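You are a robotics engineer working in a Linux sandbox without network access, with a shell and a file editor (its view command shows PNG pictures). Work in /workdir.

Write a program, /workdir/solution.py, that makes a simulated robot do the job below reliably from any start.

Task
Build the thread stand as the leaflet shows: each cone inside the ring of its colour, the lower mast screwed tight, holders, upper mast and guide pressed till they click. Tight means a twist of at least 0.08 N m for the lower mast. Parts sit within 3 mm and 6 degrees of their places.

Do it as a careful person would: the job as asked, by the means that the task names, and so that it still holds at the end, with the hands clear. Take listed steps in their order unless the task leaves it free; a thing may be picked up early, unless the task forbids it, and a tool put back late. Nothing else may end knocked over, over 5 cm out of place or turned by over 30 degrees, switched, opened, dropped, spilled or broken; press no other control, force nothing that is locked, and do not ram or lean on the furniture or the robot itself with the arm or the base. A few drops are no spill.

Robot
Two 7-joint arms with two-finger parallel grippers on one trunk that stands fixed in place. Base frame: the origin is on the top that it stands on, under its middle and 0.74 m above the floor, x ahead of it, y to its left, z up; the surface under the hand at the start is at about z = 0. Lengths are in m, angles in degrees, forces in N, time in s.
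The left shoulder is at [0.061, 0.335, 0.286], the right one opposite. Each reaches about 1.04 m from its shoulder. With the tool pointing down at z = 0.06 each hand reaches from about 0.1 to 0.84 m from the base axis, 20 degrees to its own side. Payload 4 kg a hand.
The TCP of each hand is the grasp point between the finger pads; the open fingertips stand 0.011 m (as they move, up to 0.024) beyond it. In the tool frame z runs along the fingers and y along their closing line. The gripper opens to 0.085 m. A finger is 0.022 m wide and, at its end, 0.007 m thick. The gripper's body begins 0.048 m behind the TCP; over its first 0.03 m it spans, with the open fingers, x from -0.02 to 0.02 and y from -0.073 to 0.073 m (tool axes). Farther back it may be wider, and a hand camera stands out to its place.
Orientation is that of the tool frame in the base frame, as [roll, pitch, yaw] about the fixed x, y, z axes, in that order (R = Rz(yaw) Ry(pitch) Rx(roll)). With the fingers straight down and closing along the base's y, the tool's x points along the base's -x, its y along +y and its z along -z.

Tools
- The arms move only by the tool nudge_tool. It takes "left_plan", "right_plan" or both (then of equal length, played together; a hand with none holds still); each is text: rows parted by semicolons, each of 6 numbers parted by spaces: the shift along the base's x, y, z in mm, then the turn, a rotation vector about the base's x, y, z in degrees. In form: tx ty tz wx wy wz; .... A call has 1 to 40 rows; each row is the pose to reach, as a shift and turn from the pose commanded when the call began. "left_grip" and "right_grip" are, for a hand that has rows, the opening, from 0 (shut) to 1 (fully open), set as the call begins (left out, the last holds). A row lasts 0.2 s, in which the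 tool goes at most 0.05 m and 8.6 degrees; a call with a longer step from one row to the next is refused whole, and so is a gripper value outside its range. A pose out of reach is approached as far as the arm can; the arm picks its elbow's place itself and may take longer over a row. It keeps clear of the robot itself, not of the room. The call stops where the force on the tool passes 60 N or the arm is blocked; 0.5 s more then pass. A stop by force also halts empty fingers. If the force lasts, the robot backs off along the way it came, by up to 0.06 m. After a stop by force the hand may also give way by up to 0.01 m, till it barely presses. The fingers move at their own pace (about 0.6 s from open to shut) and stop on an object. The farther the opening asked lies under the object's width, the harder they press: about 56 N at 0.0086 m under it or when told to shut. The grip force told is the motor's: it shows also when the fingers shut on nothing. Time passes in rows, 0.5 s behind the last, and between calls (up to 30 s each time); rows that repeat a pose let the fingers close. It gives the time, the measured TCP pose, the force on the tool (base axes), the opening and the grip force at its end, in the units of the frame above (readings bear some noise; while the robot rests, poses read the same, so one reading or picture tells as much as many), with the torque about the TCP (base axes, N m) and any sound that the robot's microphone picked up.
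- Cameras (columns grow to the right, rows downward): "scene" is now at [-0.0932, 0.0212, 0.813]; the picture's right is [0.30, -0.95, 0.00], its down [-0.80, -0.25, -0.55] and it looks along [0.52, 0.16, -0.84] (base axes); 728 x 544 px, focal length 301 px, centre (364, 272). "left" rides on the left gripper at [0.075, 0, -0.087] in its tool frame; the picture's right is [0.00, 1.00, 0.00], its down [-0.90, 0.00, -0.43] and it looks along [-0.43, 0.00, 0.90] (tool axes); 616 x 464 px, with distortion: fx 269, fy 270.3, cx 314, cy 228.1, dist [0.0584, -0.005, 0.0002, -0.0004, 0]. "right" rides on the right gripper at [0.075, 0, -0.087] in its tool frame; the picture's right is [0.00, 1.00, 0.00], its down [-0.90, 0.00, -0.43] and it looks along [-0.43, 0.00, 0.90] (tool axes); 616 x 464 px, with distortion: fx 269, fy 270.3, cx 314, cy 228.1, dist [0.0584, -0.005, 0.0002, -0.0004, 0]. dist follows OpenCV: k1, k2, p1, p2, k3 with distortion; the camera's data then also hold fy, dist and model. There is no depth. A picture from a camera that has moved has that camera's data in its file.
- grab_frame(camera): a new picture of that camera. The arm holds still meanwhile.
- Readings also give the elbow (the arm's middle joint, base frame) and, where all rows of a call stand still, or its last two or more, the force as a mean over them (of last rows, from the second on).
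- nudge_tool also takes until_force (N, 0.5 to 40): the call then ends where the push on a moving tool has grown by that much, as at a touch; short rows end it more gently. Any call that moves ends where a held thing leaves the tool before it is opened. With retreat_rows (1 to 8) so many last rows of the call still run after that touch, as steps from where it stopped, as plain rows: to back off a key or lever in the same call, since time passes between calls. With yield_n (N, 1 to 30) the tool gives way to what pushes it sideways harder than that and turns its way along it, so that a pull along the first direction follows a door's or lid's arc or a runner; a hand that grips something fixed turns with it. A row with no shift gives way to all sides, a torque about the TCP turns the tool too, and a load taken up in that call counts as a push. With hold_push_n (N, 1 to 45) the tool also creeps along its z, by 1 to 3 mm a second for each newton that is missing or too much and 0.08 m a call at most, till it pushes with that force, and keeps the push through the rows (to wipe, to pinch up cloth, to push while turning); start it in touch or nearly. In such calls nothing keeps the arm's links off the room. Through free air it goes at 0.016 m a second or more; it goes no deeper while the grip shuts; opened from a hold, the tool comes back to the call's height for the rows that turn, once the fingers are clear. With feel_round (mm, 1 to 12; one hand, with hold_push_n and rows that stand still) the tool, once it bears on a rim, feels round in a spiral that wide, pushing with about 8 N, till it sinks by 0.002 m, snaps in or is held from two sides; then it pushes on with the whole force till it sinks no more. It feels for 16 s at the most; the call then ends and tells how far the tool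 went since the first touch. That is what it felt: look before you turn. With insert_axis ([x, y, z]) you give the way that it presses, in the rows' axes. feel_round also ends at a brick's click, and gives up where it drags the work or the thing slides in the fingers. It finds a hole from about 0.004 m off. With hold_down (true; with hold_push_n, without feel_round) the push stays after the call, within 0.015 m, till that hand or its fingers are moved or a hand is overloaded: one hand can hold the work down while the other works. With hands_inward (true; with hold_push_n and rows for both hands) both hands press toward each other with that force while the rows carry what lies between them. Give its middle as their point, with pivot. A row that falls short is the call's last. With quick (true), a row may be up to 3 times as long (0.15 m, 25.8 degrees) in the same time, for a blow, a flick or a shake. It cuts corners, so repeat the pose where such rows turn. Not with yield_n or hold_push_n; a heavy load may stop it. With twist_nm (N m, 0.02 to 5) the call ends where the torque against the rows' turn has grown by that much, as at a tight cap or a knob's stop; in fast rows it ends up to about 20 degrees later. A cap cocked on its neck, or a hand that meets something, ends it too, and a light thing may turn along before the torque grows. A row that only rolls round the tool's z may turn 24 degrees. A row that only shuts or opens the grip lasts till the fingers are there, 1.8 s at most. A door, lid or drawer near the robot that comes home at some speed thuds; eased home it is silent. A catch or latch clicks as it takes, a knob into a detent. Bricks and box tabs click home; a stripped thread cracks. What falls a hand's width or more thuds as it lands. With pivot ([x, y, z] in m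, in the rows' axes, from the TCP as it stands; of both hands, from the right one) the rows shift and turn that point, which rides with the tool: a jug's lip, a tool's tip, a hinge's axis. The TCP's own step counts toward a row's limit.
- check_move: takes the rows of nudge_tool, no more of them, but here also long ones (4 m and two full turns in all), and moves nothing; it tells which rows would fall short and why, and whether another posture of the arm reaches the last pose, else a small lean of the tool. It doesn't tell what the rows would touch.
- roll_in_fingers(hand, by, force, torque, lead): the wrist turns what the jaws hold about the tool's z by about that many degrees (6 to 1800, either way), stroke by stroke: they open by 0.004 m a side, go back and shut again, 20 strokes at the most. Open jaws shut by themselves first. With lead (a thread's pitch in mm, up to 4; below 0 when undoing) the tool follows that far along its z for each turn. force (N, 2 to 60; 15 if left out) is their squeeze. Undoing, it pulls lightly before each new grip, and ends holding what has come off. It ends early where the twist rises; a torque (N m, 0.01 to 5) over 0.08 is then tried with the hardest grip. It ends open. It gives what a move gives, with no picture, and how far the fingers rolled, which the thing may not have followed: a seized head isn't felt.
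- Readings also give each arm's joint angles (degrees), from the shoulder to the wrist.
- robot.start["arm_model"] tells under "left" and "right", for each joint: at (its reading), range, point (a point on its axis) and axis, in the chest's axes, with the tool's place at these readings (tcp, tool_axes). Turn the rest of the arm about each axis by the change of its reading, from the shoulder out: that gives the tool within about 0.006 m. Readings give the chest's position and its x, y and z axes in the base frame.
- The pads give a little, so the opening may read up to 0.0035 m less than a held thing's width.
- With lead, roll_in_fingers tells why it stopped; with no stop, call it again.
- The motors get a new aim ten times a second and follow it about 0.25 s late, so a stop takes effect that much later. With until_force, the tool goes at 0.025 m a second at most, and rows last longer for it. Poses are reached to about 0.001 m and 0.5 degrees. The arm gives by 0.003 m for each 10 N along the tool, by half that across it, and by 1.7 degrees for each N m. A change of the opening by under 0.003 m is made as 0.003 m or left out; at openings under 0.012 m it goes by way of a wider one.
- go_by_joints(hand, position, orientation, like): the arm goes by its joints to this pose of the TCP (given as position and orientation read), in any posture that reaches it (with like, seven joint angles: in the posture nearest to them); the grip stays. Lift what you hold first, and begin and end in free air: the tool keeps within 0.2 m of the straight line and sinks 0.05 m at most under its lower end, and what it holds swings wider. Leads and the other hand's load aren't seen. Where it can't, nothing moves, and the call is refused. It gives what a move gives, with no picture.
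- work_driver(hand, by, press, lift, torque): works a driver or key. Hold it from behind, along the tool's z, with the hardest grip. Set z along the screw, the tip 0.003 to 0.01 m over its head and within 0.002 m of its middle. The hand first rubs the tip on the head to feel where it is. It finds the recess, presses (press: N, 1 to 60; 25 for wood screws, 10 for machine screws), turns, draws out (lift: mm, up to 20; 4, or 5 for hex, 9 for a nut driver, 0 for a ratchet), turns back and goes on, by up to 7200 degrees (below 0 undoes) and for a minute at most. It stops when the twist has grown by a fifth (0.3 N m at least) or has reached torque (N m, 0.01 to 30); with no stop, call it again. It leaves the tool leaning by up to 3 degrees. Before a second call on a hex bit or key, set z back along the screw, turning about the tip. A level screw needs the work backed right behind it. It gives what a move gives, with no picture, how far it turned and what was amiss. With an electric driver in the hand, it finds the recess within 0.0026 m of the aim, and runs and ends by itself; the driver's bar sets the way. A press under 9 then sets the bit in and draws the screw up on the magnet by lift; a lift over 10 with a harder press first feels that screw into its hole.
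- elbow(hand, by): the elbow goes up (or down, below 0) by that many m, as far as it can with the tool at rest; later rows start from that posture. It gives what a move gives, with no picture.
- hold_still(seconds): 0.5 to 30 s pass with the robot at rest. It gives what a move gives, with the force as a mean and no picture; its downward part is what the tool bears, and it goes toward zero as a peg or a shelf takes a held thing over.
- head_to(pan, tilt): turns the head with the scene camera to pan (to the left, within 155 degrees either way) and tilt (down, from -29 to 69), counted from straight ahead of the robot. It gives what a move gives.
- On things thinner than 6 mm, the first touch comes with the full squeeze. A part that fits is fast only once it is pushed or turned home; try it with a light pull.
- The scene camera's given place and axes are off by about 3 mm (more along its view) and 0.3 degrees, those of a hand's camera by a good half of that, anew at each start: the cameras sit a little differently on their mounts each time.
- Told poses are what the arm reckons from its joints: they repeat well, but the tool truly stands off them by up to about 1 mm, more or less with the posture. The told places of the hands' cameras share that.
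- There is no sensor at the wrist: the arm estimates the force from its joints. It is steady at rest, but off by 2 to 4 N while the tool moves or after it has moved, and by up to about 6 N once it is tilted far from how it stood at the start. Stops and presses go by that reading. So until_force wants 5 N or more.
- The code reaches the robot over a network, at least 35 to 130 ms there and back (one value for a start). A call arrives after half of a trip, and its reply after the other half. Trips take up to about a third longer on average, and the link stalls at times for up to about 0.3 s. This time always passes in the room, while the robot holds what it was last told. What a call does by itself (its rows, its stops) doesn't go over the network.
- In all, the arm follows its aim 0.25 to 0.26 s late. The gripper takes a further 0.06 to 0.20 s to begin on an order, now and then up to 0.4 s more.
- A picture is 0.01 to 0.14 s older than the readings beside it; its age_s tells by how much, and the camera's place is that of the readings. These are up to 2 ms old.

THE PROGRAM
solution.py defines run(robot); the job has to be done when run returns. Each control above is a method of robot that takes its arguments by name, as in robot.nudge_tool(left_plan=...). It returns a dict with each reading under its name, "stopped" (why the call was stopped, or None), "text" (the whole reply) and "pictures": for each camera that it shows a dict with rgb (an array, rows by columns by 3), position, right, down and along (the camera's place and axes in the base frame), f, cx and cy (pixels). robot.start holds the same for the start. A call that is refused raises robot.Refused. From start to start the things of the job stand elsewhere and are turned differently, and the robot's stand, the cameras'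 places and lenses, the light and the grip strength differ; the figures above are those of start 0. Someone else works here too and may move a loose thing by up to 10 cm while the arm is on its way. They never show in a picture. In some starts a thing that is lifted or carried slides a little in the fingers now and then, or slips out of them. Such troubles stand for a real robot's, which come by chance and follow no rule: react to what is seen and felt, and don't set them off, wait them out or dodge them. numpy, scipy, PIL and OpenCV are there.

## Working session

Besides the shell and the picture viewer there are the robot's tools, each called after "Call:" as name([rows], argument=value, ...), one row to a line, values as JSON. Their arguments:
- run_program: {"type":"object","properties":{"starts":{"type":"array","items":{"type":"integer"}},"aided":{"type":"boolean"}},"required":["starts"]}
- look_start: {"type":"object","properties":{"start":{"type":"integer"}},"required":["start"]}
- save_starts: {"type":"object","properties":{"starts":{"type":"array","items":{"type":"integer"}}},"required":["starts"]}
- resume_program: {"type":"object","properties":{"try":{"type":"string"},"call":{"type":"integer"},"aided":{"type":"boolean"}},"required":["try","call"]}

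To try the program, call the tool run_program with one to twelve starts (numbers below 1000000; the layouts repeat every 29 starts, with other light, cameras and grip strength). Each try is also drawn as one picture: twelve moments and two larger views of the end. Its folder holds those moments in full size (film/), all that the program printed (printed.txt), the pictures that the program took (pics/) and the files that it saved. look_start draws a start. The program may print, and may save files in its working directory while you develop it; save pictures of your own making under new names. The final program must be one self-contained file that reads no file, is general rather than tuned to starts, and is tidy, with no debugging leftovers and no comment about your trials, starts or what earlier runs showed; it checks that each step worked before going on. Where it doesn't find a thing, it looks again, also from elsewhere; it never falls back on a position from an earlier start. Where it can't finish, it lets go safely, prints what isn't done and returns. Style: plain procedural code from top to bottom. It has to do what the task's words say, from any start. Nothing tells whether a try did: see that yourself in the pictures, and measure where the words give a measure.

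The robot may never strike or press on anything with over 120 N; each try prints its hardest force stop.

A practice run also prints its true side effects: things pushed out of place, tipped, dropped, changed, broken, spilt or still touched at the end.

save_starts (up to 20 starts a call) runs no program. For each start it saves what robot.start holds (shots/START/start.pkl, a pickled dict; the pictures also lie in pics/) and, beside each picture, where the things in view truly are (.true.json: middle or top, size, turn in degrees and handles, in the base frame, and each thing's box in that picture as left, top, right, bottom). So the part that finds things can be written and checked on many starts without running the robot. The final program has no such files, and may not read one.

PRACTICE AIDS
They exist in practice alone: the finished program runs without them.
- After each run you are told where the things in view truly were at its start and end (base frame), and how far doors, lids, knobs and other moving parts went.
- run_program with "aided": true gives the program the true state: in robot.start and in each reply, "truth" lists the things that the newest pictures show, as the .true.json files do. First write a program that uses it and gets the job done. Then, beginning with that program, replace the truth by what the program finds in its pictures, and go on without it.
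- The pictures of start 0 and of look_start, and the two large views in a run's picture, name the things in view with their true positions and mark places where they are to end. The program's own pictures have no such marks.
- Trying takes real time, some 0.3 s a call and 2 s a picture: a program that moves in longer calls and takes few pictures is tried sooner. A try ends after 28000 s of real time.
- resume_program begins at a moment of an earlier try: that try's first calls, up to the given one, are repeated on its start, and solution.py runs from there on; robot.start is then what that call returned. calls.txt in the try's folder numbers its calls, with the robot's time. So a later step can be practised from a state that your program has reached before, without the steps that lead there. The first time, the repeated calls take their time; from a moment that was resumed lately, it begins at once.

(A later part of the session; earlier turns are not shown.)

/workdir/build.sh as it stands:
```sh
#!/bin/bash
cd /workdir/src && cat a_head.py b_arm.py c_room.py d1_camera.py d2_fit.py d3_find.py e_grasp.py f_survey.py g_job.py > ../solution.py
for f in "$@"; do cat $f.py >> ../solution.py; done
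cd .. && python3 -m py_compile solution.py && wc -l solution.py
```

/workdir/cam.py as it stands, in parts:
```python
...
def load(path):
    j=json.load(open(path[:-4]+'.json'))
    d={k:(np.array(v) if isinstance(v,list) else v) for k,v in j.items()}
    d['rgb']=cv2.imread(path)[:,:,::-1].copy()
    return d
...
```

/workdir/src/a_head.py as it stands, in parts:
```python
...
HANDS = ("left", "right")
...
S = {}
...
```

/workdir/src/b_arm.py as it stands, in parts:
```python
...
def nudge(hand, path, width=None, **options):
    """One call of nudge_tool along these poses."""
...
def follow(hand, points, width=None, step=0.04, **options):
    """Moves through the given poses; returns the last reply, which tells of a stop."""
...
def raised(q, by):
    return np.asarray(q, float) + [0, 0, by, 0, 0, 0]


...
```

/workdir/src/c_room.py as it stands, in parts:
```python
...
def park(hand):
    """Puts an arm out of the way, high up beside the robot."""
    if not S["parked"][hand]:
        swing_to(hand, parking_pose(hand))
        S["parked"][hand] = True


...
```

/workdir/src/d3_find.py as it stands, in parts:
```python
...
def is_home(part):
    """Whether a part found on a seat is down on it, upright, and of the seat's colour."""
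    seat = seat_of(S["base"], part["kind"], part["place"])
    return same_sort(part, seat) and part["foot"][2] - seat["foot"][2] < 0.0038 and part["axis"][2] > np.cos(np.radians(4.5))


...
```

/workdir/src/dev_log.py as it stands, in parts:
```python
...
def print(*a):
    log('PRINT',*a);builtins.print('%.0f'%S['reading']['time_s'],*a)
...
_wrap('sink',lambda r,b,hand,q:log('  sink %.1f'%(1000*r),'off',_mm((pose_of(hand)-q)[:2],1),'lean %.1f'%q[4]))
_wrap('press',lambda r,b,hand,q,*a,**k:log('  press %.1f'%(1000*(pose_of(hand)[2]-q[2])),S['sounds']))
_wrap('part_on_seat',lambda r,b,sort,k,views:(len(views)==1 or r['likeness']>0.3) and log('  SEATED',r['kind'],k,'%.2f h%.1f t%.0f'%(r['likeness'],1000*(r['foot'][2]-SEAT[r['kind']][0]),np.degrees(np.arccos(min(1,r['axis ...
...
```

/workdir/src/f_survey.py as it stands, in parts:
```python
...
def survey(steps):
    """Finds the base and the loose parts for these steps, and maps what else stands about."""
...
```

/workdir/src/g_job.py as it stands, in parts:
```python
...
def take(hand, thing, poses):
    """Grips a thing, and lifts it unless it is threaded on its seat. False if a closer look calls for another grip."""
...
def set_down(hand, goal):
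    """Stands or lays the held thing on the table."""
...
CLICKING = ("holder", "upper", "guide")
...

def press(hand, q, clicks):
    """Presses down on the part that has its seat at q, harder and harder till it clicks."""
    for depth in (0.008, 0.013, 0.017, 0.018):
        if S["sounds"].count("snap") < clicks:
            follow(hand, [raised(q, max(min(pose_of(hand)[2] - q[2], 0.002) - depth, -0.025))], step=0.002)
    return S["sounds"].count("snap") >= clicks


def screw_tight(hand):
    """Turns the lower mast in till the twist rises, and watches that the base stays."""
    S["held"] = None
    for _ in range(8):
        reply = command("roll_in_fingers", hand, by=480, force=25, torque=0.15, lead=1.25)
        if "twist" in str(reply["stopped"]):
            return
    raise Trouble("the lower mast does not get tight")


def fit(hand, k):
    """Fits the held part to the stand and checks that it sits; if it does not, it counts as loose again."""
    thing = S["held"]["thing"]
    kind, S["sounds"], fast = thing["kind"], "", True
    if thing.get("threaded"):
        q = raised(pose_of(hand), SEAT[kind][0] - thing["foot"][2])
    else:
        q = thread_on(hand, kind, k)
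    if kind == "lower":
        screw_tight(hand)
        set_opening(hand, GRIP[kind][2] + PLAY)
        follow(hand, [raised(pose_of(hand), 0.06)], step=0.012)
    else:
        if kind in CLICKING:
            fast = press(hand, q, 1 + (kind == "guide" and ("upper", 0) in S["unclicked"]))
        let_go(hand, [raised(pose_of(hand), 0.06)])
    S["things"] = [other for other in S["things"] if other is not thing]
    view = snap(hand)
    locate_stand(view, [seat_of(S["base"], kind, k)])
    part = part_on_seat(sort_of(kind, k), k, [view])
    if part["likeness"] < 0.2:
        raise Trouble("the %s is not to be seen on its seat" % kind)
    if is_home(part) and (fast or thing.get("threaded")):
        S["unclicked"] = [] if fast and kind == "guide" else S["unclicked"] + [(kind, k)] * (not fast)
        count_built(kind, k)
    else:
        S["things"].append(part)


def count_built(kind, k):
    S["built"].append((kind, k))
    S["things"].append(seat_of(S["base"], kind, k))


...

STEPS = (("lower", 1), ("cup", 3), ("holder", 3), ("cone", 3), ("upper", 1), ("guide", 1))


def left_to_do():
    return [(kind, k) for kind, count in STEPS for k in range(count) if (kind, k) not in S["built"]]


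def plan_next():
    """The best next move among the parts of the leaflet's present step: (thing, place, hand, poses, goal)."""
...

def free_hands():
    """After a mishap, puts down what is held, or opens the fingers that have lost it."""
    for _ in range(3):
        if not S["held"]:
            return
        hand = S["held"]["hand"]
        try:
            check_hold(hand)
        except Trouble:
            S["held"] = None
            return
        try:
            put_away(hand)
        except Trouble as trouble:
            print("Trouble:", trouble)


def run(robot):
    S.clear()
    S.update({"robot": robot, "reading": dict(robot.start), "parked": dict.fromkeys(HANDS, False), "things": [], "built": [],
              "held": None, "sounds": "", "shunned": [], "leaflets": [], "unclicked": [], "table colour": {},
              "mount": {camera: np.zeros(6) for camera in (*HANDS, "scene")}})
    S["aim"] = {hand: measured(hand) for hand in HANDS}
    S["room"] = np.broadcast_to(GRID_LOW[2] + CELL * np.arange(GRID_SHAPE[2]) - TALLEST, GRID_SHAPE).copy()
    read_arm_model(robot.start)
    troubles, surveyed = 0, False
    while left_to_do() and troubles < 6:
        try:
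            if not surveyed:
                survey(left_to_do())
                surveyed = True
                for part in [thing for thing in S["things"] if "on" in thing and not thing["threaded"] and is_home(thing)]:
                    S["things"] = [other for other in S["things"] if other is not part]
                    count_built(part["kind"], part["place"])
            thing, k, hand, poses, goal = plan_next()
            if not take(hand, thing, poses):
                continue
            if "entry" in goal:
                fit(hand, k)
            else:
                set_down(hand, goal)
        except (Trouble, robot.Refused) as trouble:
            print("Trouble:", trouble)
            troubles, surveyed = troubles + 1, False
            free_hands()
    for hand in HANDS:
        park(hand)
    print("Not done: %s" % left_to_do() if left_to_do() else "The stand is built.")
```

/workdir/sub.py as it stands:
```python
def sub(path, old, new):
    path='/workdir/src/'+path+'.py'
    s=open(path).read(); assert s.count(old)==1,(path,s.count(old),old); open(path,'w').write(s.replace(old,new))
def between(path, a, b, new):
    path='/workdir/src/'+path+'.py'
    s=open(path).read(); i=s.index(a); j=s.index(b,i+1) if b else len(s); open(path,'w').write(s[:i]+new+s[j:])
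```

```bash
cd /workdir; cat src/d3_find.py
```

```text
# ---------------------------------------------------------------- finding things

PLAN_CELL = 0.0025
MATERIALS = ("dark", "pale", "grey", "teal", "wood") + COLOURS
# For each kind its material, and the levels at which to look for it when it stands.
LOOKS = {"cup": ("dark", (0.008,)), "holder": ("pale", (0.018, 0.03)), "cone": (None, (0.03, 0.05, 0.075)),
         "upper": ("teal", (0.03, 0.05, 0.07)), "guide": ("teal", (0.018,)), "lower": ("grey", (0.008, 0.018, 0.085)),
         "block": ("wood", (0.008,))}


def material_of(thing):
    return thing.get("colour") or LOOKS[thing["kind"]][0]


def mark_bulk(view):
    """Tells bare table from big things such as leaflets and arms, which may hide parts."""
    scale = view["f"] / view["position"][2]
    bare = (view["class"]["table"] + view["class"]["mat"] * view["open"] > 0.5).astype(np.uint8)
    bare = cv2.morphologyEx(cv2.medianBlur(bare, 3), cv2.MORPH_OPEN, disk(1))
    labels, sizes = cv2.connectedComponentsWithStats(bare, connectivity=4)[1:3]
    view["bare"] = (bare > 0) & (sizes[labels, cv2.CC_STAT_AREA] > (0.12 * scale) ** 2)
    rest = (~view["bare"] & (view["open"] > 0)).astype(np.uint8)
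    core = cv2.distanceTransform(rest, cv2.DIST_L2, 3) > 0.045 * scale
    view["bulk"] = cv2.distanceTransform((~core).astype(np.uint8), cv2.DIST_L2, 3) < 0.045 * scale
    view["plain"] = view["open"] * ~view["bulk"]


def plan_grid(centre, half):
    steps = np.arange(-half, half, PLAN_CELL, dtype=np.float32)
    return np.stack(np.meshgrid(np.float32(centre[0]) + steps, np.float32(centre[1]) + steps, [np.float32(0)], indexing="ij"), -1)[:, :, 0]


def layer(views, grid, height, names, mask):
    """What the views show, on the mean, of each material on a level plane."""
    total, weight = np.zeros((*grid.shape[:2], len(names)), np.float32), np.float32(0.02)
    for view in views:
        u, v, depth = project(view, grid + np.float32(height) * UP.astype(np.float32))
        share = cv2.remap(view[mask], u, v, cv2.INTER_LINEAR) * (0.4 / np.maximum(depth, 0.3)) ** 2 * (depth > 0.05)
        total += share[..., None] * cv2.remap(np.dstack([view["class"][name] for name in names]), u, v, cv2.INTER_LINEAR)
        weight = weight + share
    return dict(zip(names, (total / weight[..., None]).transpose(2, 0, 1).copy()))


def contrast(image, gap, inside, outside, share=0.8):
    """The image's mean where a shape's gap lies in one range, less its mean where it lies in another."""
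    inner, outer = (((gap >= low) & (gap <= high)).astype(np.float32) for low, high in (inside, outside))
    return cv2.filter2D(image, -1, inner / inner.sum() - share * outer / outer.sum())


def peaks(score, count, apart):
    """The cells of the highest local maxima."""
    cells = np.argwhere((score == ndimage.maximum_filter(score, int(2 * apart / PLAN_CELL) + 1)) & (score > 0.08))
    return [tuple(cell) for cell in cells[np.argsort(-score[tuple(cells.T)])][:count]]


def find_base(views, centre, half):
    """The base by its three rings, or None."""
    grid = plan_grid(centre, half)
    colours, gap = layer(views, grid, BASE_TOP, ("warm", "sallow"), "open"), np.linalg.norm(plan_grid((0, 0), 0.0525)[1:, 1:], axis=-1)
    rings = [ramp(contrast(image, gap, (RING_INNER, RING_OUTER), (RING_OUTER + 0.003, 0.047), 1.0), 0, 0.3) ** (1 / 3)
             for image in (colours["warm"], -colours["sallow"], colours["sallow"])]
    yaws = np.arange(0, 360, 4)
    scores = np.array([np.prod([np.roll(ring, -np.round(RING_CIRCLE * heading(yaw + 120 * k)[:2] / PLAN_CELL).astype(int), (0, 1))
                                for k, ring in enumerate(rings)], 0) for yaw in yaws])
    best, found = 0.45, None
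    for cell in peaks(scores.max(0), 5, 0.03):
        base = {"kind": "base", "foot": grid[cell].astype(float), "axis": UP, "yaw": float(yaws[scores[(slice(None), *cell)].argmax()])}
        base = fit_on_table(base, views, built_parts(base))
        worth = min(base_match(base, views), 2 * scores.max(0)[cell])
        if worth > best:
            best, found = worth, base
    return found


def base_match(base, views):
    matches = np.array([edge_match(base, view, built_parts(base)) for view in views])
    return float(matches[:, 0] @ matches[:, 1] / (matches[:, 1].sum() + 20))


def calibrate(views):
    """Finds how each camera sits on its mount, and the base's place, from the rings in all views."""
    cameras = sorted({view["camera"] for view in views})
    for span in (3.0, 2.0, 1.5):
        base, seen = S["base"], []
        for view in views:
            points, at, normals = outline(base, view, built_parts(base))
            if len(points) > 30 and base_match(base, [view]) > (0.3 if span < 3 else -1):
                offsets, weights = edge_offsets(view, at, normals, span)
                seen.append((view, points - base["foot"], at + offsets[:, None] * normals, normals, np.sqrt(weights * 60 / len(points))))
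        if not seen:
            return

        def misfit(x):
            mounts = x[3:].reshape(-1, 6) * [0.0015, 0.0015, 0.002, 0.18, 0.18, 0.18]
            S["mount"].update({camera: mount * (1 if camera in HANDS else 1.8) for camera, mount in zip(cameras, mounts)})
            errors = [x[3:], 0.01 * x[:3]]
            for view, points, found, normals, weights in seen:
                aim_camera(view)
                moved = base["foot"] + 0.001 * np.r_[x[:2], 0] + points @ turn_matrix(x[2] * UP).T
                errors.append(weights * ((pixels(view, moved) - found) * normals).sum(1))
            return np.concatenate(errors)

        x = least_squares(misfit, np.zeros(3 + 6 * len(cameras)), loss="soft_l1", f_scale=1.0, max_nfev=8).x
        misfit(x)
        base.update(shifted(base, np.r_[0.001 * x[:2], 0, 0, 0, x[2]]))
        for view in views:
            aim_camera(view)


def body_share(thing, view, image):
    """The mean of an image over what the view shows of the thing's body."""
    kind, axes = thing["kind"], axes_of(thing)
    if kind == "block":
        local = lattice(np.linspace(-0.045, 0.045, 10), [-0.014, 0, 0.014], [BLOCK_SIZE[2]])
    else:
        heights = np.linspace(0.15, 0.6 if kind == "cone" else 0.9, 8) * length_of(kind)
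        local = np.vstack([0.45 * radius_at(kind, h) * heading(np.arange(0, 360, 60) + 3000 * h) + h * UP for h in heights])
    at = pixels(view, thing["foot"] + local @ axes.T).T
    shown = sample(view["open"], *at)
    return float(shown @ sample(image.astype(np.float32), *at) / (shown.sum() + 1))


def likeness(thing, views, count, others=()):
    """How well the views that show the thing best bear it out, by edges and by colour."""
    scores = []
    for view in views:
        match, points = edge_match(thing, view, others)
        mirrors = thing["kind"] == "lower" and upright(thing)
        colour = 1 if mirrors else body_share(thing, view, view["class"][material_of(thing)])
        scores.append(match * min(1, 0.25 + colour) * min(1, points / 50))
    return sum(sorted(scores)[-count:]) / count


def guesses(wanted, lying, layers, grid, free):
    """Rough places of a kind of thing, from the shapes that its material makes on the level planes."""
    kind, material, offsets = wanted["kind"], material_of(wanted), plan_grid((0, 0), 0.075)[1:, 1:]
    if kind == "block" or lying:
        turns, scores = np.arange(0, 180 if kind == "block" else 360, 10), []
        for turn in turns:
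            along, aside = offsets @ heading(turn), abs(offsets @ heading(turn + 90))
            if kind == "block":
                gap, level = np.maximum(abs(along) - BLOCK_SIZE[0] / 2, aside - BLOCK_SIZE[1] / 2), 0.008
            else:
                gap = np.maximum(abs(along) - length_of(kind) / 2, aside - radius_at(kind, along + length_of(kind) / 2))
                level = 0.008 if radius_at(kind, 0.004) < 0.015 else 0.018
            scores.append(contrast(layers[level][material], gap, (-1, -0.002), (0.003, 0.012)))
        scores = np.array(scores)
        found = [(grid[cell].astype(float), float(turns[scores[(slice(None), *cell)].argmax()]))
                 for cell in peaks(scores.max(0) * free, 6, 0.02)]
        if kind == "block":
            return [{**wanted, "foot": middle, "axis": UP, "yaw": turn} for middle, turn in found]
        return [laid_down({**wanted, "yaw": 0.0}, middle, turn + flip) for middle, turn in found for flip in (0, 180)]
    score = np.mean([contrast(layers[level][material], np.linalg.norm(offsets, axis=-1) - radius_at(kind, level),
                              (-1, -0.25 * radius_at(kind, level)), (0.007, 0.016)) for level in LOOKS[kind][1]], 0)
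    turns = {"holder": (0, 15, 30, 45), "guide": range(0, 120, 15)}.get(kind, (0,))
    return [{**wanted, "foot": grid[cell] + height * UP, "axis": UP, "yaw": float(turn)}
            for cell in peaks(score * free, 8 if kind in ("cup", "holder", "lower") else 3, 0.015)
            for turn in turns for height in ((0, BLOCK_SIZE[2]) if kind == "upper" else (0,))]


def views_on(thing, views):
    """The views that show a thing from nearest and most plainly: the close ones alone, if there are two."""
    middle = middle_of(thing)
    probes = middle + lattice([-0.02, 0, 0.02], [-0.02, 0, 0.02], [0.0])
    worth = [sample(view["plain"], *pixels(view, probes).T).mean() ** 2 / np.linalg.norm(view["position"] - middle) ** 2 for view in views]
    least = 9 if sum(w > 9 for w in worth) >= 2 else 0.3
    return [views[k] for k in np.argsort(worth)[::-1][:5] if worth[k] > least], 2 if least == 9 else 3


def part_on_seat(sort, k, views):
    """The likeliest place of a part that is on this seat, home or not."""
    seat = seat_for(sort["kind"], k)
    kind, others = seat["kind"], [part for part in built_parts(S["base"]) if (part["kind"], part["place"]) != (seat["kind"], k)]
    part = {**sort, "foot": seat["foot"], "axis": UP, "yaw": seat["yaw"]}
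    trials = []
    for turn in {"holder": range(0, 60, 6), "guide": range(-60, 60, 6)}.get(kind, [0]):
        for height in np.arange(0, seat["entry"] - 0.004, 0.008):
            trials.append(slide(shifted(part, np.r_[height * UP, turn * UP]), views, freedoms_of((UP, 0.001)), lattice(np.arange(-3, 5)), others))
    for way, tilt in itertools.product(range(0, 360, 45), (5, 9)) if kind == "cone" else ():
        axis = turn_matrix(tilt * heading(way)) @ UP
        trials.append({**part, "foot": seat["foot"] + 0.004 * UP - 0.015 * axis * [1, 1, 0], "axis": axis})
    trials.sort(key=lambda trial: -sum(edge_match(trial, view, others)[0] for view in views))
    plain = freedoms_of((UP, 0.002), (UP, 3), ((1, 0, 0), 0.0003), ((0, 1, 0), 0.0003))
    tilted = np.vstack([plain, freedoms_of(((1, 0, 0), 2), ((0, 1, 0), 2))])
    trials = [refine(trial, views, plain if trial["axis"][2] > 0.9999 else tilted, others) for trial in trials[:3]]
    part = max(trials, key=lambda trial: sum(edge_match(trial, view, others)[0] for view in views))
    return {**part, "place": k, "on": seat["on"], "threaded": kind not in ("cup", "cone"),
            "likeness": likeness(part, views, min(len(views), 2), others)}


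def is_home(part):
    """Whether a part found on a seat is down on it, upright, and of the seat's colour."""
    seat = seat_of(S["base"], part["kind"], part["place"])
    return same_sort(part, seat) and part["foot"][2] - seat["foot"][2] < 0.0038 and part["axis"][2] > np.cos(np.radians(4.5))


def same_sort(a, b):
    return (a["kind"], a.get("colour")) == (b["kind"], b.get("colour"))


def overlaps(thing, others):
    rods = [rod for other in others if "block" not in (other["kind"], thing["kind"]) for rod in rods_of(other)]
    return rod_gap(middle_of(thing)[None], rods)[0] < 0.002


def find_things(views, wanted, centre, half, seated=()):
    """As many of the wanted things as the views show, and the likeliest places of the others."""
    grid = plan_grid(centre, half)
    layers = {level: layer(views, grid, level, MATERIALS, "plain") for level in {level for _, levels in LOOKS.values() for level in levels}}
    ground = np.max([sample(view["bare"].astype(np.float32), *project(view, grid)[:2]) for view in views], 0)
    out = np.linalg.norm(grid - S["base"]["foot"], axis=-1)
    free = ramp(cv2.blur(np.maximum(ground, out < BASE_RADIUS).astype(np.float32), (41, 41)), 0.15, 0.5) * (out > 0.02)
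    found, missing, trials, built = [], list(wanted), list(seated), built_parts(S["base"])
    for lying in (False, True):
        for sort in {(w["kind"], w.get("colour")): w for w in missing}.values():
            for lies in (False, True) if sort["kind"] == "lower" and not lying else (lying,):
                for guess in guesses(sort, lies, layers, grid, free) if not lies or sort["kind"] in LYING_GRIP else []:
                    guess["foot"] = guess["foot"] + BASE_TOP * UP * (np.linalg.norm((middle_of(guess) - S["base"]["foot"])[:2]) < BASE_RADIUS)
                    near, count = views_on(guess, views)
                    if near:
                        thing = fit_on_table(guess, near[:4], reach=0.008 if sort["kind"] == "cone" else 0.005, height=0.004 if lies else 0.0001)
                        trials.append({**thing, "likeness": likeness(thing, near, count)})
        trials.sort(key=lambda thing: -thing["likeness"])
        for thing in trials:
            want = next((w for w in missing if same_sort(w, thing)), None)
            if want and thing["likeness"] > 0.4 and not overlaps(thing, found + built * ("place" not in thing)):
                found.append(thing)
                missing = [w for w in missing if w is not want]
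    doubts = []
    for thing in trials:
        sought = any(same_sort(w, thing) and w["kind"] != "block" for w in missing)
        if sought and len(doubts) < len(missing) + 1 and thing["likeness"] > 0.08 and not overlaps(thing, found + built + doubts):
            doubts.append(thing)
    return found, doubts


def find_leaflets(views):
    """The leaflets on their easels, from their footprints in the map and their edges."""
    offsets, bare = lattice(*[CELL * np.arange(-27, 28)] * 2, [0]).reshape(55, 55, 3), S["seen"][:, :, 0].astype(np.float32)
    yaws = np.arange(0, 180, 3)
    gaps = [np.maximum(abs(offsets @ heading(yaw)) - 0.21, abs(offsets @ heading(yaw + 90)) - 0.0965) for yaw in yaws]
    scores = np.array([contrast(bare, gap, (0.01, 0.025), (-1, 0.003), 8) for gap in gaps])
    found, near = [], np.linspace(-1, 1, 13)
    freedoms = freedoms_of(((1, 0, 0), 0.016), ((0, 1, 0), 0.016), (UP, 3))
    for cell in peaks(scores.max(0), 4, 0.03):
        foot, yaw = (GRID_LOW + CELL * np.r_[cell, 0]) * [1, 1, 0], yaws[scores[(slice(None), *cell)].argmax()]
        nearest = views[:1] + sorted(views[1:], key=lambda view: np.linalg.norm((view["position"] - foot)[:2]))[:5]
        for flip in (0, 180):
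            leaflet = {"kind": "leaflet", "foot": foot, "axis": UP, "yaw": float(yaw + flip)}
            leaflet = refine(slide(leaflet, nearest, freedoms, lattice(near, near, near[::2])), nearest, freedoms / 4)
            matches, counts = np.array([edge_match(leaflet, view) for view in nearest]).T
            found.append({**leaflet, "likeness": matches @ counts / (counts.sum() + 20)})
    found.sort(key=lambda leaflet: -leaflet["likeness"])
    return [leaflet for k, leaflet in enumerate(found) if leaflet["likeness"] > 0.4
            and all(np.linalg.norm(leaflet["foot"] - other["foot"]) > 0.19 for other in found[:k])]


def map_room(views, anew):
    """Maps what else stands about: all below the tallest thing's height that no view has seen through."""
    cells = np.stack(np.meshgrid(*[np.float32(low) + CELL * np.arange(n, dtype=np.float32) for low, n in zip(GRID_LOW, GRID_SHAPE)],
                                 indexing="ij"), -1)
    if anew:
        S["seen"] = np.zeros(GRID_SHAPE, bool)
    for view in views:
        known = np.zeros(view["bare"].shape, np.uint8)
        for thing in S["things"]:
            for a, b, radius in rods_of(thing):
                across = axes_of({"axis": unit(b - a), "yaw": 0.0})
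                rim = (radius + 0.006) * heading(np.arange(0, 360, 30)) @ across.T
                if project(view, a)[2] > 0.1:
                    fill_hull(known, view, np.vstack([a + rim - 0.005 * across[:, 2], b + rim + 0.005 * across[:, 2]]))
        clear = np.pad(view["bare"] | (known > 0) & (view["plain"] > 0), 1).astype(np.uint8)
        margin = cv2.distanceTransform(clear, cv2.DIST_L2, 3)[1:-1, 1:-1].copy()
        u, v, depth = project(view, cells)
        S["seen"] |= (sample(margin, u, v) * depth > 0.006 * view["f"]) & (depth > 0.03)
    rods = [rod for thing in S["things"] for rod in rods_of(thing)] + fixed_rods()
    S["seen"][:, :, 0] |= np.min([rod_gap(cells[:, :, 0] + height * UP, rods) for height in (0.0, 0.095)], 0) < 0.014
    if anew:
        S["leaflets"] = find_leaflets(views)
        S["seen"][:, :, 0] |= leaflet_gap(cells[:, :, 0] * [1, 1, 0]) < 0.022
    occupied = ~S["seen"] & ~S["seen"][:, :, :1] & (cells[..., 2] < TALLEST)
    occupied &= ndimage.binary_opening(occupied.any(-1), np.ones((2, 2)))[..., None]
    S["room"] = CELL * (ndimage.distance_transform_edt(~occupied) - ndimage.distance_transform_edt(occupied))
    S["ground"] = CELL * (ndimage.distance_transform_edt(S["seen"][:, :, 0]) - 1)
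```

```bash
cd /workdir && cat > solution.py <<'EOF'
def run(robot):
    def show(tag, r):
        print(tag, r["left_position"], r["left_force"], r["left_wrist_torque"], r["left_gripper_width"], r.get("heard"), r.get("stopped"))
    show("start", robot.start)
    z0 = robot.start["left_position"][2]
    for k in range(12):
        r = robot.nudge_tool(left_plan="0 0 -1 0 0 0;0 0 -2 0 0 0;0 0 -2 0 0 0;0 0 -2 0 0 0")
        show(k, r)
        if r.get("heard") or r.get("stopped"):
            break
EOF
```

```text
(no output)
```

Call:
resume_program(try="014_start0", call=415)

```text
start 0: the program ran to its end; ended at 843 s after 11 calls; force stops 0; side effects: ts guide is still touched; picture: runs/015_start0/film.png
truly, at the start (base frame, m): thread stand base middle [0.4, 0.131, 0.034], turned 178.0 degrees; cone cup middle [0.612, 0.243, 0.006], turned 69.0 degrees; red thread cone middle [0.137, 0.186, 0.05], turned 144.0 degrees; cone cup middle [0.599, 0.153, 0.006], turned -80.0 degrees; blue thread cone middle [0.348, 0.303, 0.05], turned -130.0 degrees; cone cup middle [0.748, 0.144, 0.006], turned -45.0 degrees; yellow thread cone middle [0.26, 0.336, 0.05], turned 157.0 degrees; cone holder middle [0.714, 0.223, 0.02], turned -85.0 degrees; cone holder middle [0.764, 0.042, 0.02], turned 10.0 degrees; cone holder middle [0.62, 0.044, 0.02], turned -20.0 degrees; lower mast middle [0.482, -0.018, 0.01], turned 29.0 degrees; upper mast middle [0.172, 0.019, 0.055], turned 180.0 degrees; thread guide middle [0.882, 0.107, 0.011], turned 108.0 degrees; thread stand leaflet middle [0.32, -0.15, 0.133], turned 178.0 degrees; peg block middle [0.2, 0.019, 0.011], turned 180.0 degrees; new comb middle [0.405, -0.324, 0.016], turned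 0.0 degrees
truly, at the end (base frame, m): thread stand base middle [0.399, 0.13, 0.034], turned 179.0 degrees; cone cup middle [0.346, 0.101, 0.022], turned 70.0 degrees; red thread cone middle [0.399, 0.19, 0.07], turned 154.0 degrees; cone cup middle [0.4, 0.19, 0.022], turned -78.0 degrees; blue thread cone middle [0.347, 0.102, 0.07], turned -130.0 degrees; cone cup middle [0.45, 0.099, 0.022], turned -95.0 degrees; yellow thread cone middle [0.451, 0.099, 0.07], turned 97.0 degrees; cone holder middle [0.4, 0.19, 0.041], turned -126.0 degrees; cone holder middle [0.45, 0.099, 0.04], turned -60.0 degrees; cone holder middle [0.346, 0.101, 0.04], turned -9.0 degrees; lower mast middle [0.399, 0.13, 0.066], turned 20.0 degrees; upper mast middle [0.4, 0.13, 0.144], turned -140.0 degrees; thread guide middle [0.413, 0.121, 0.187], turned 58.0 degrees; peg block middle [0.2, 0.019, 0.011], turned 180.0 degrees; thread stand leaflet middle [0.32, -0.15, 0.133], turned 178.0 degrees; motor middle [-0.115, -0.31, 0.018], turned 0.0 degrees
start [0.3994, 0.1298, 0.2131] [-0.1, -1.5, 2.7] [0.28, 0.11, 0.11] 0.0259 None stopped in row 7 (left hand): the force on the tool changed by as much as was asked; the commanded pose now lies on the row's line, as far along as the tool got
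0 [0.3996, 0.1299, 0.213] [-2.3, -1.5, 7.1] [0.3, 0.17, 0.1] 0.0259 None None
1 [0.3997, 0.1299, 0.213] [-3.1, -1.0, 11.3] [0.34, 0.24, 0.11] 0.0259 None None
2 [0.3998, 0.1298, 0.2129] [-4.2, -0.6, 15.6] [0.38, 0.27, 0.11] 0.0259 None None
3 [0.3999, 0.1297, 0.2129] [-5.0, -0.1, 19.8] [0.42, 0.32, 0.11] 0.0259 None None
4 [0.3999, 0.1297, 0.2129] [-5.8, 0.8, 24.4] [0.4, 0.36, 0.12] 0.0259 None None
5 [0.3998, 0.1296, 0.2128] [-5.5, 1.6, 28.2] [0.46, 0.38, 0.1] 0.0259 None None
6 [0.3999, 0.1295, 0.2127] [-7.1, 2.1, 32.4] [0.48, 0.3, 0.09] 0.0259 None None
7 [0.4002, 0.1293, 0.2129] [-8.1, 2.8, 36.5] [0.46, 0.28, 0.09] 0.0259 None None
8 [0.4003, 0.1292, 0.2129] [-8.6, 3.0, 38.4] [0.46, 0.26, 0.1] 0.0259 None None
9 [0.4004, 0.1291, 0.2128] [-9.6, 3.5, 42.5] [0.48, 0.27, 0.11] 0.0259 None None
10 [0.4, 0.1294, 0.2115] [-10.5, 3.8, 44.6] [0.5, 0.25, 0.08] 0.0259 snap None
```

```bash
cd /workdir && cat sub.py && python3 - <<'EOF'
from sub import *
between("g_job","def press(","def screw_tight(",'''def press(hand, q, clicks):
    """Presses down on the part that has its seat at q, harder and harder till it clicks."""
    follow(hand, [raised(q, -0.005)], step=0.003, until_force=35)
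    aim, last = np.r_[q[:2], S["aim"][hand][0][2], q[3:]], False
    while not last and aim[2] > q[2] - 0.04 and S["reading"][hand + "_force"][2] < 53:
        last = S["sounds"].count("snap") >= clicks
        aim = raised(aim, -np.clip((56 - S["reading"][hand + "_force"][2]) / 3300, 0.001, 0.002 if last else 0.004))
        last |= bool(nudge(hand, [aim] * 3)["stopped"])
    return S["sounds"].count("snap") >= clicks


''')
sub("g_job",'''Turns the lower mast in till the twist rises, and watches that the base stays.''','''Turns the lower mast in till the twist rises to well over what counts as tight.''')
sub("g_job",'''    kind, S["sounds"], fast = thing["kind"], "", True
''','''    kind, S["sounds"], clicked = thing["kind"], "", False
''')
sub("g_job",'''            fast = press(hand''','''            clicked = press(hand''')
sub("g_job",'''    if is_home(part) and (fast or thing.get("threaded")):
        S["unclicked"] = [] if fast and kind == "guide" else S["unclicked"] + [(kind, k)] * (not fast)
        count_built(kind, k)
    else:
        S["things"].append(part)
''','''    if clicked:
        S["unclicked"] = [step for step in S["unclicked"] if step[0] == "holder" or kind != "guide"]
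        count_built(kind, k)
    elif is_home(part) and (kind not in CLICKING or thing.get("threaded")):
        S["unclicked"] += [(kind, k)] * (kind in CLICKING)
        count_built(kind, k)
    else:
        S["things"].append(part)
''')
s=open('src/g_job.py').read()
i=s.index("    troubles, surveyed = 0, False")
s=s[:i]+'''    troubles, surveyed = 0, False
    for _ in range(MOST_MOVES):
        if not left_to_do() or troubles >= MOST_TROUBLES:
            break
        try:
            if surveyed:
                make_next_move()
            else:
                take_stock()
                surveyed = True
        except (Trouble, robot.Refused) as trouble:
            print("Trouble:", trouble)
            troubles, surveyed = troubles + 1, False
            free_hands()
    for hand in HANDS:
        try:
            park(hand)
        except (Trouble, robot.Refused) as trouble:
            print("Trouble:", trouble)
    if S["unclicked"]:
        print("Pressed down, but no click was heard:", S["unclicked"])
    print("Not done: %s" % left_to_do() if left_to_do() else "The stand is built.")
'''
s=s.replace('''def free_hands():''','''def take_stock():
    """Looks at everything afresh, and counts as fitted what needs no more than to sit where it does."""
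    survey(left_to_do())
    for part in [thing for thing in S["things"] if "on" in thing and not thing["threaded"] and is_home(thing)]:
        S["things"] = [other for other in S["things"] if other is not part]
        count_built(part["kind"], part["place"])


def make_next_move():
    thing, k, hand, poses, goal = plan_next()
    if not take(hand, thing, poses):
        return
    if "entry" in goal:
        fit(hand, k)
    else:
        set_down(hand, goal)


def free_hands():''')
s=s.replace('''("upper", 1), ("guide", 1))
''','''("upper", 1), ("guide", 1))
MOST_MOVES, MOST_TROUBLES = 70, 10
''')
open('src/g_job.py','w').write(s)
sub("dev_log","S['sounds']))","S['sounds'],'F%.0f'%S['reading'][hand+'_force'][2]))")
EOF
./build.sh dev_log; python3 - <<'EOF'
import pickle,numpy as np
for s in (2,4):
    a,b=[pickle.load(open(f'/workdir/runs/014_start{s}/world{i}.pkl','rb')) for i in (1,2)]
    for t in b['things']:
        if 'entry' in t: continue
        d=min(np.linalg.norm(t['foot']-o['foot']) for o in a['things'] if o['kind']==t['kind'])
        if d>0.003: print(s,t['kind'],t['foot'].round(3),round(d,3))
EOF
```

```text
def sub(path, old, new):
    path='/workdir/src/'+path+'.py'
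    s=open(path).read(); assert s.count(old)==1,(path,s.count(old),old); open(path,'w').write(s.replace(old,new))
def between(path, a, b, new):
    path='/workdir/src/'+path+'.py'
    s=open(path).read(); i=s.index(a); j=s.index(b,i+1) if b else len(s); open(path,'w').write(s[:i]+new+s[j:])
2024 solution.py
4 cone [ 0.411 -0.564 -0.   ] 0.219
4 cup [ 0.244  0.099 -0.   ] 0.056
```

Call:
run_program(starts=[5,6,8,9,10,11,12,13], aided=true)

```text
start 5: the program ran to its end; ended at 1174 s after 495 calls; force stops 0; side effects: none; picture: runs/016_start5/film.png
truly, at the start (base frame, m): thread stand base middle [0.375, 0.293, 0.034], turned -127.0 degrees; cone cup middle [0.304, 0.501, 0.006], turned -94.0 degrees; red thread cone middle [0.102, 0.063, 0.05], turned 78.0 degrees; cone cup middle [0.581, 0.251, 0.006], turned 43.0 degrees; blue thread cone middle [0.242, 0.108, 0.05], turned 180.0 degrees; cone cup middle [0.568, 0.393, 0.006], turned 149.0 degrees; yellow thread cone middle [0.153, 0.2, 0.05], turned -161.0 degrees; cone holder middle [0.495, 0.161, 0.02], turned 107.0 degrees; cone holder middle [0.451, 0.455, 0.02], turned 169.0 degrees; cone holder middle [0.658, 0.422, 0.02], turned 101.0 degrees; lower mast middle [0.402, 0.06, 0.01], turned -56.0 degrees; upper mast middle [0.3, 0.02, 0.055], turned -129.0 degrees; thread guide middle [0.784, 0.494, 0.011], turned 40.0 degrees; thread stand leaflet middle [0.541, -0.045, 0.133], turned -130.0 degrees; peg block middle [0.318, 0.042, 0.011], turned -129.0 degrees
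truly, at the end (base frame, m): thread stand base middle [0.375, 0.293, 0.034], turned -127.0 degrees; cone cup middle [0.327, 0.329, 0.022], turned -115.0 degrees; red thread cone middle [0.327, 0.33, 0.07], turned 175.0 degrees; cone cup middle [0.368, 0.233, 0.022], turned 123.0 degrees; blue thread cone middle [0.368, 0.233, 0.07], turned 166.0 degrees; cone cup middle [0.43, 0.316, 0.022], turned 119.0 degrees; yellow thread cone middle [0.43, 0.317, 0.07], turned 179.0 degrees; cone holder middle [0.368, 0.233, 0.04], turned 121.0 degrees; cone holder middle [0.43, 0.316, 0.04], turned 120.0 degrees; lower mast middle [0.375, 0.293, 0.066], turned -133.0 degrees; upper mast middle [0.375, 0.293, 0.144], turned -88.0 degrees; thread guide middle [0.373, 0.278, 0.187], turned -7.0 degrees; flybar middle [0.112, -0.496, 0.009], turned 45.0 degrees; building stand middle [0.166, -0.576, 0.01], turned 45.0 degrees
294 Trouble: the cup is no longer where it was
535 Trouble: the guide is no longer where it was
714 Trouble: the cone is not between the fingers
957 Trouble: the cone is not between the fingers
1174 The stand is built.

start 6: the simulator could not run this start; take another

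start 8: the program ran to its end; ended at 935 s after 596 calls; force stops 0; side effects: none; picture: runs/016_start8/film.png
truly, at the start (base frame, m): thread stand base middle [0.389, 0.247, 0.034], turned -135.0 degrees; cone cup middle [0.343, 0.545, 0.006], turned 28.0 degrees; red thread cone middle [0.159, 0.255, 0.05], turned 50.0 degrees; cone cup middle [0.532, 0.552, 0.006], turned -109.0 degrees; blue thread cone middle [0.214, 0.376, 0.05], turned -161.0 degrees; cone cup middle [0.575, 0.338, 0.006], turned -64.0 degrees; yellow thread cone middle [0.206, 0.038, 0.05], turned 15.0 degrees; cone holder middle [0.56, 0.459, 0.02], turned 108.0 degrees; cone holder middle [0.427, 0.42, 0.02], turned 66.0 degrees; cone holder middle [0.673, 0.396, 0.02], turned -148.0 degrees; lower mast middle [0.318, 0.127, 0.01], turned -35.0 degrees; upper mast middle [0.324, 0.017, 0.055], turned -129.0 degrees; thread guide middle [0.687, 0.665, 0.011], turned 68.0 degrees; thread stand leaflet middle [0.518, -0.04, 0.133], turned -145.0 degrees; peg block middle [0.341, 0.039, 0.011], turned -128.0 degrees; main shaft middle [0.288, -0.317, 0.06], turned 45.0 degrees
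truly, at the end (base frame, m): thread stand base middle [0.389, 0.247, 0.034], turned -135.0 degrees; cone cup middle [0.374, 0.189, 0.022], turned 27.0 degrees; red thread cone middle [0.159, 0.255, 0.05], turned 50.0 degrees; cone cup middle [0.347, 0.29, 0.022], turned -69.0 degrees; blue thread cone middle [0.214, 0.376, 0.05], turned -161.0 degrees; cone cup middle [0.506, 0.342, 0.006], turned -63.0 degrees; yellow thread cone middle [0.206, 0.038, 0.05], turned 15.0 degrees; cone holder middle [0.56, 0.459, 0.02], turned 108.0 degrees; cone holder middle [0.427, 0.42, 0.02], turned 66.0 degrees; cone holder middle [0.673, 0.396, 0.02], turned -148.0 degrees; lower mast middle [0.389, 0.247, 0.066], turned 162.0 degrees; upper mast middle [0.324, 0.017, 0.055], turned -129.0 degrees; music box leaflet middle [0.849, 0.303, 0.133], turned 45.0 degrees; thread stand leaflet middle [0.518, -0.04, 0.133], turned -145.0 degrees; flybar middle [0.112, -0.496, 0.009], turned 45.0 degrees; peg block middle [0.341, 0.039, 0.011], turned -128.0 degrees
208 Trouble: the holder is no longer where it was
392 Trouble: the right hand finds no way there
400 Trouble: something is where the lower was to go
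846 Trouble: the cup is no longer where it was
846 Trouble: the left hand finds no way up
846 Trouble: the left hand finds no way up
846 Trouble: the left hand finds no way up
846 Trouble: the left hand finds no way up
846 Trouble: the left hand finds no way up
846 Trouble: the left hand finds no way up
846 Trouble: the left hand finds no way up
846 Trouble: the left hand finds no way up
846 Not done: [('cup', 2), ('holder', 0), ('holder', 1), ('holder', 2), ('cone', 0), ('cone', 1), ('cone', 2), ('upper', 0), ('guide', 0)]

start 9: the simulator could not run this start; take another

start 10: the program ran to its end; ended at 1000 s after 448 calls; force stops 0; side effects: none; picture: runs/016_start10/film.png
truly, at the start (base frame, m): thread stand base middle [0.324, -0.143, 0.034], turned -97.0 degrees; cone cup middle [0.11, 0.007, 0.006], turned 0.0 degrees; red thread cone middle [0.286, -0.541, 0.051], turned -26.0 degrees; cone cup middle [0.425, 0.289, 0.006], turned 101.0 degrees; blue thread cone middle [0.268, -0.412, 0.05], turned 93.0 degrees; cone cup middle [0.321, 0.053, 0.006], turned -87.0 degrees; yellow thread cone middle [0.37, -0.438, 0.05], turned 17.0 degrees; cone holder middle [0.149, 0.119, 0.02], turned -118.0 degrees; cone holder middle [0.145, -0.079, 0.02], turned 174.0 degrees; cone holder middle [0.409, 0.116, 0.02], turned -103.0 degrees; lower mast middle [0.19, -0.447, 0.01], turned 156.0 degrees; upper mast middle [0.424, -0.357, 0.055], turned -84.0 degrees; thread guide middle [0.209, 0.243, 0.011], turned -150.0 degrees; thread stand leaflet middle [0.61, -0.251, 0.133], turned -92.0 degrees; peg block middle [0.421, -0.329, 0.011], turned -84.0 degrees; music box leaflet middle [0.586, 0.215, 0.133], turned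 90.0 degrees
truly, at the end (base frame, m): thread stand base middle [0.324, -0.143, 0.034], turned -97.0 degrees; cone cup middle [0.348, -0.199, 0.022], turned 60.0 degrees; red thread cone middle [0.266, -0.136, 0.07], turned 44.0 degrees; cone cup middle [0.36, -0.096, 0.022], turned 59.0 degrees; blue thread cone middle [0.349, -0.199, 0.07], turned 83.0 degrees; cone cup middle [0.265, -0.136, 0.022], turned -107.0 degrees; yellow thread cone middle [0.362, -0.096, 0.07], turned 77.0 degrees; cone holder middle [0.361, -0.095, 0.04], turned -149.0 degrees; cone holder middle [0.265, -0.136, 0.04], turned -150.0 degrees; lower mast middle [0.324, -0.143, 0.066], turned -41.0 degrees; upper mast middle [0.324, -0.143, 0.144], turned -40.0 degrees; thread guide middle [0.333, -0.131, 0.187], turned 143.0 degrees; small yellow t-shirt middle [0.176, -0.79, 0.034], its own corners (two of the hem, then the upper outer ends) [[0.08, -0.825, 0.007], [0.17, -0.831, 0.003], [0.245, -0.861, 0.002], [0.143, -0.695, 0.002]], the middle of its top edge [0.277, -0.753, 0.01], 23% lying open
156 Trouble: the holder is no longer where it was
1000 The stand is built.

start 11: the program ran to its end; ended at 1860 s after 724 calls; force stops 0; side effects: none; picture: runs/016_start11/film.png
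truly, at the start (base frame, m): thread stand base middle [0.302, -0.133, 0.034], turned -88.0 degrees; cone cup middle [0.127, 0.137, 0.006], turned -170.0 degrees; red thread cone middle [0.412, -0.514, 0.05], turned 29.0 degrees; cone cup middle [0.289, 0.104, 0.006], turned -137.0 degrees; blue thread cone middle [0.222, -0.29, 0.05], turned -166.0 degrees; cone cup middle [0.404, 0.05, 0.006], turned 114.0 degrees; yellow thread cone middle [0.29, -0.383, 0.05], turned 101.0 degrees; cone holder middle [0.095, -0.018, 0.02], turned -145.0 degrees; cone holder middle [0.386, 0.192, 0.02], turned 87.0 degrees; cone holder middle [0.216, 0.019, 0.02], turned -94.0 degrees; lower mast middle [0.497, -0.393, 0.01], turned 145.0 degrees; upper mast middle [0.404, -0.405, 0.055], turned -74.0 degrees; thread guide middle [0.267, 0.237, 0.011], turned 0.0 degrees; thread stand leaflet middle [0.622, -0.234, 0.133], turned -88.0 degrees; music box leaflet middle [0.586, 0.215, 0.133], turned 90.0 degrees; peg block middle [0.396, -0.378, 0.011], turned -74.0 degrees
truly, at the end (base frame, m): thread stand base middle [0.302, -0.133, 0.034], turned -88.0 degrees; cone cup middle [0.334, -0.184, 0.022], turned -163.0 degrees; red thread cone middle [0.412, -0.514, 0.05], turned 29.0 degrees; cone cup middle [0.33, -0.08, 0.022], turned -177.0 degrees; blue thread cone middle [0.222, -0.29, 0.05], turned -166.0 degrees; cone cup middle [0.242, -0.136, 0.022], turned 124.0 degrees; yellow thread cone middle [0.29, -0.383, 0.05], turned 101.0 degrees; cone holder middle [0.099, -0.008, 0.02], turned -148.0 degrees; cone holder middle [0.33, -0.08, 0.04], turned 100.0 degrees; cone holder middle [0.242, -0.135, 0.04], turned -160.0 degrees; lower mast middle [0.302, -0.133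, 0.066], turned -63.0 degrees; upper mast middle [0.404, -0.405, 0.055], turned -74.0 degrees; thread guide middle [0.267, 0.237, 0.011], turned 0.0 degrees; small yellow t-shirt middle [0.176, -0.79, 0.034], its own corners (two of the hem, then the upper outer ends) [[0.08, -0.825, 0.007], [0.17, -0.831, 0.003], [0.245, -0.861, 0.002], [0.143, -0.695, 0.002]], the middle of its top edge [0.277, -0.753, 0.01], 23% lying open
212 Trouble: the lower is not between the fingers
684 Trouble: the fingers did not shut on the holder as they should
818 Trouble: the fingers did not shut on the holder as they should
964 Trouble: the fingers did not shut on the holder as they should
1089 Trouble: the fingers did not shut on the holder as they should
1216 Trouble: the fingers did not shut on the holder as they should
1543 Trouble: the right arm finds no way round
1543 Trouble: the right arm finds no way round
1667 Trouble: the fingers did not shut on the holder as they should
1848 Trouble: the fingers did not shut on the holder as they should
1860 Not done: [('holder', 1), ('cone', 0), ('cone', 1), ('cone', 2), ('upper', 0), ('guide', 0)]

start 12: the simulator could not run this start; take another

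start 13: the program ran to its end; ended at 1810 s after 698 calls; force stops 0; side effects: none; picture: runs/016_start13/film.png
truly, at the start (base frame, m): thread stand base middle [0.214, -0.018, 0.034], turned -62.0 degrees; cone cup middle [0.134, 0.179, 0.006], turned -121.0 degrees; red thread cone middle [0.424, -0.38, 0.05], turned 66.0 degrees; cone cup middle [0.41, 0.102, 0.006], turned -16.0 degrees; blue thread cone middle [0.177, -0.211, 0.05], turned 173.0 degrees; cone cup middle [0.249, 0.351, 0.006], turned -118.0 degrees; yellow thread cone middle [0.282, -0.232, 0.05], turned 89.0 degrees; cone holder middle [0.135, 0.265, 0.02], turned -99.0 degrees; cone holder middle [0.322, 0.193, 0.02], turned 87.0 degrees; cone holder middle [0.401, 0.185, 0.02], turned -20.0 degrees; lower mast middle [0.078, -0.237, 0.01], turned 114.0 degrees; upper mast middle [0.405, -0.135, 0.055], turned -104.0 degrees; thread guide middle [0.372, 0.369, 0.011], turned 4.0 degrees; music box leaflet middle [0.586, 0.315, 0.133], turned 90.0 degrees; thread stand leaflet middle [0.575, -0.133, 0.133], turned -91.0 degrees; peg block middle [0.412, -0.108, 0.011], turned -104.0 degrees
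truly, at the end (base frame, m): thread stand base middle [0.214, -0.018, 0.034], turned -62.0 degrees; cone cup middle [0.216, 0.042, 0.022], turned -131.0 degrees; red thread cone middle [0.424, -0.38, 0.05], turned 66.0 degrees; cone cup middle [0.265, -0.05, 0.022], turned 45.0 degrees; blue thread cone middle [0.391, 0.013, 0.05], turned -147.0 degrees; cone cup middle [0.162, -0.047, 0.022], turned 154.0 degrees; yellow thread cone middle [0.402, -0.573, 0.05], turned -1.0 degrees; cone holder middle [0.132, 0.264, 0.02], turned -98.0 degrees; cone holder middle [0.265, -0.05, 0.04], turned 60.0 degrees; cone holder middle [0.216, 0.042, 0.04], turned -70.0 degrees; lower mast middle [0.214, -0.018, 0.066], turned 4.0 degrees; upper mast middle [0.405, -0.135, 0.055], turned -104.0 degrees; thread guide middle [0.372, 0.369, 0.011], turned 4.0 degrees; small yellow t-shirt middle [0.176, -0.69, 0.034], its own corners (two of the hem, then the upper outer ends) [[0.08, -0.725, 0.007], [0.17, -0.731, 0.003], [0.245, -0.761, 0.002], [0.143, -0.595, 0.002]], the middle of its top edge [0.277, -0.653, 0.01], 23% lying open
186 Trouble: the left hand finds no way there
363 Trouble: the left hand finds no way there
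758 Trouble: the cup is no longer where it was
1045 Trouble: the fingers did not shut on the holder as they should
1184 Trouble: the fingers did not shut on the holder as they should
1272 Trouble: the fingers did not shut on the holder as they should
1413 Trouble: the fingers did not shut on the holder as they should
1549 Trouble: the fingers did not shut on the holder as they should
1637 Trouble: the fingers did not shut on the holder as they should
1799 Trouble: the fingers did not shut on the holder as they should
1810 Not done: [('holder', 0), ('cone', 0), ('cone', 1), ('cone', 2), ('upper', 0), ('guide', 0)]
```

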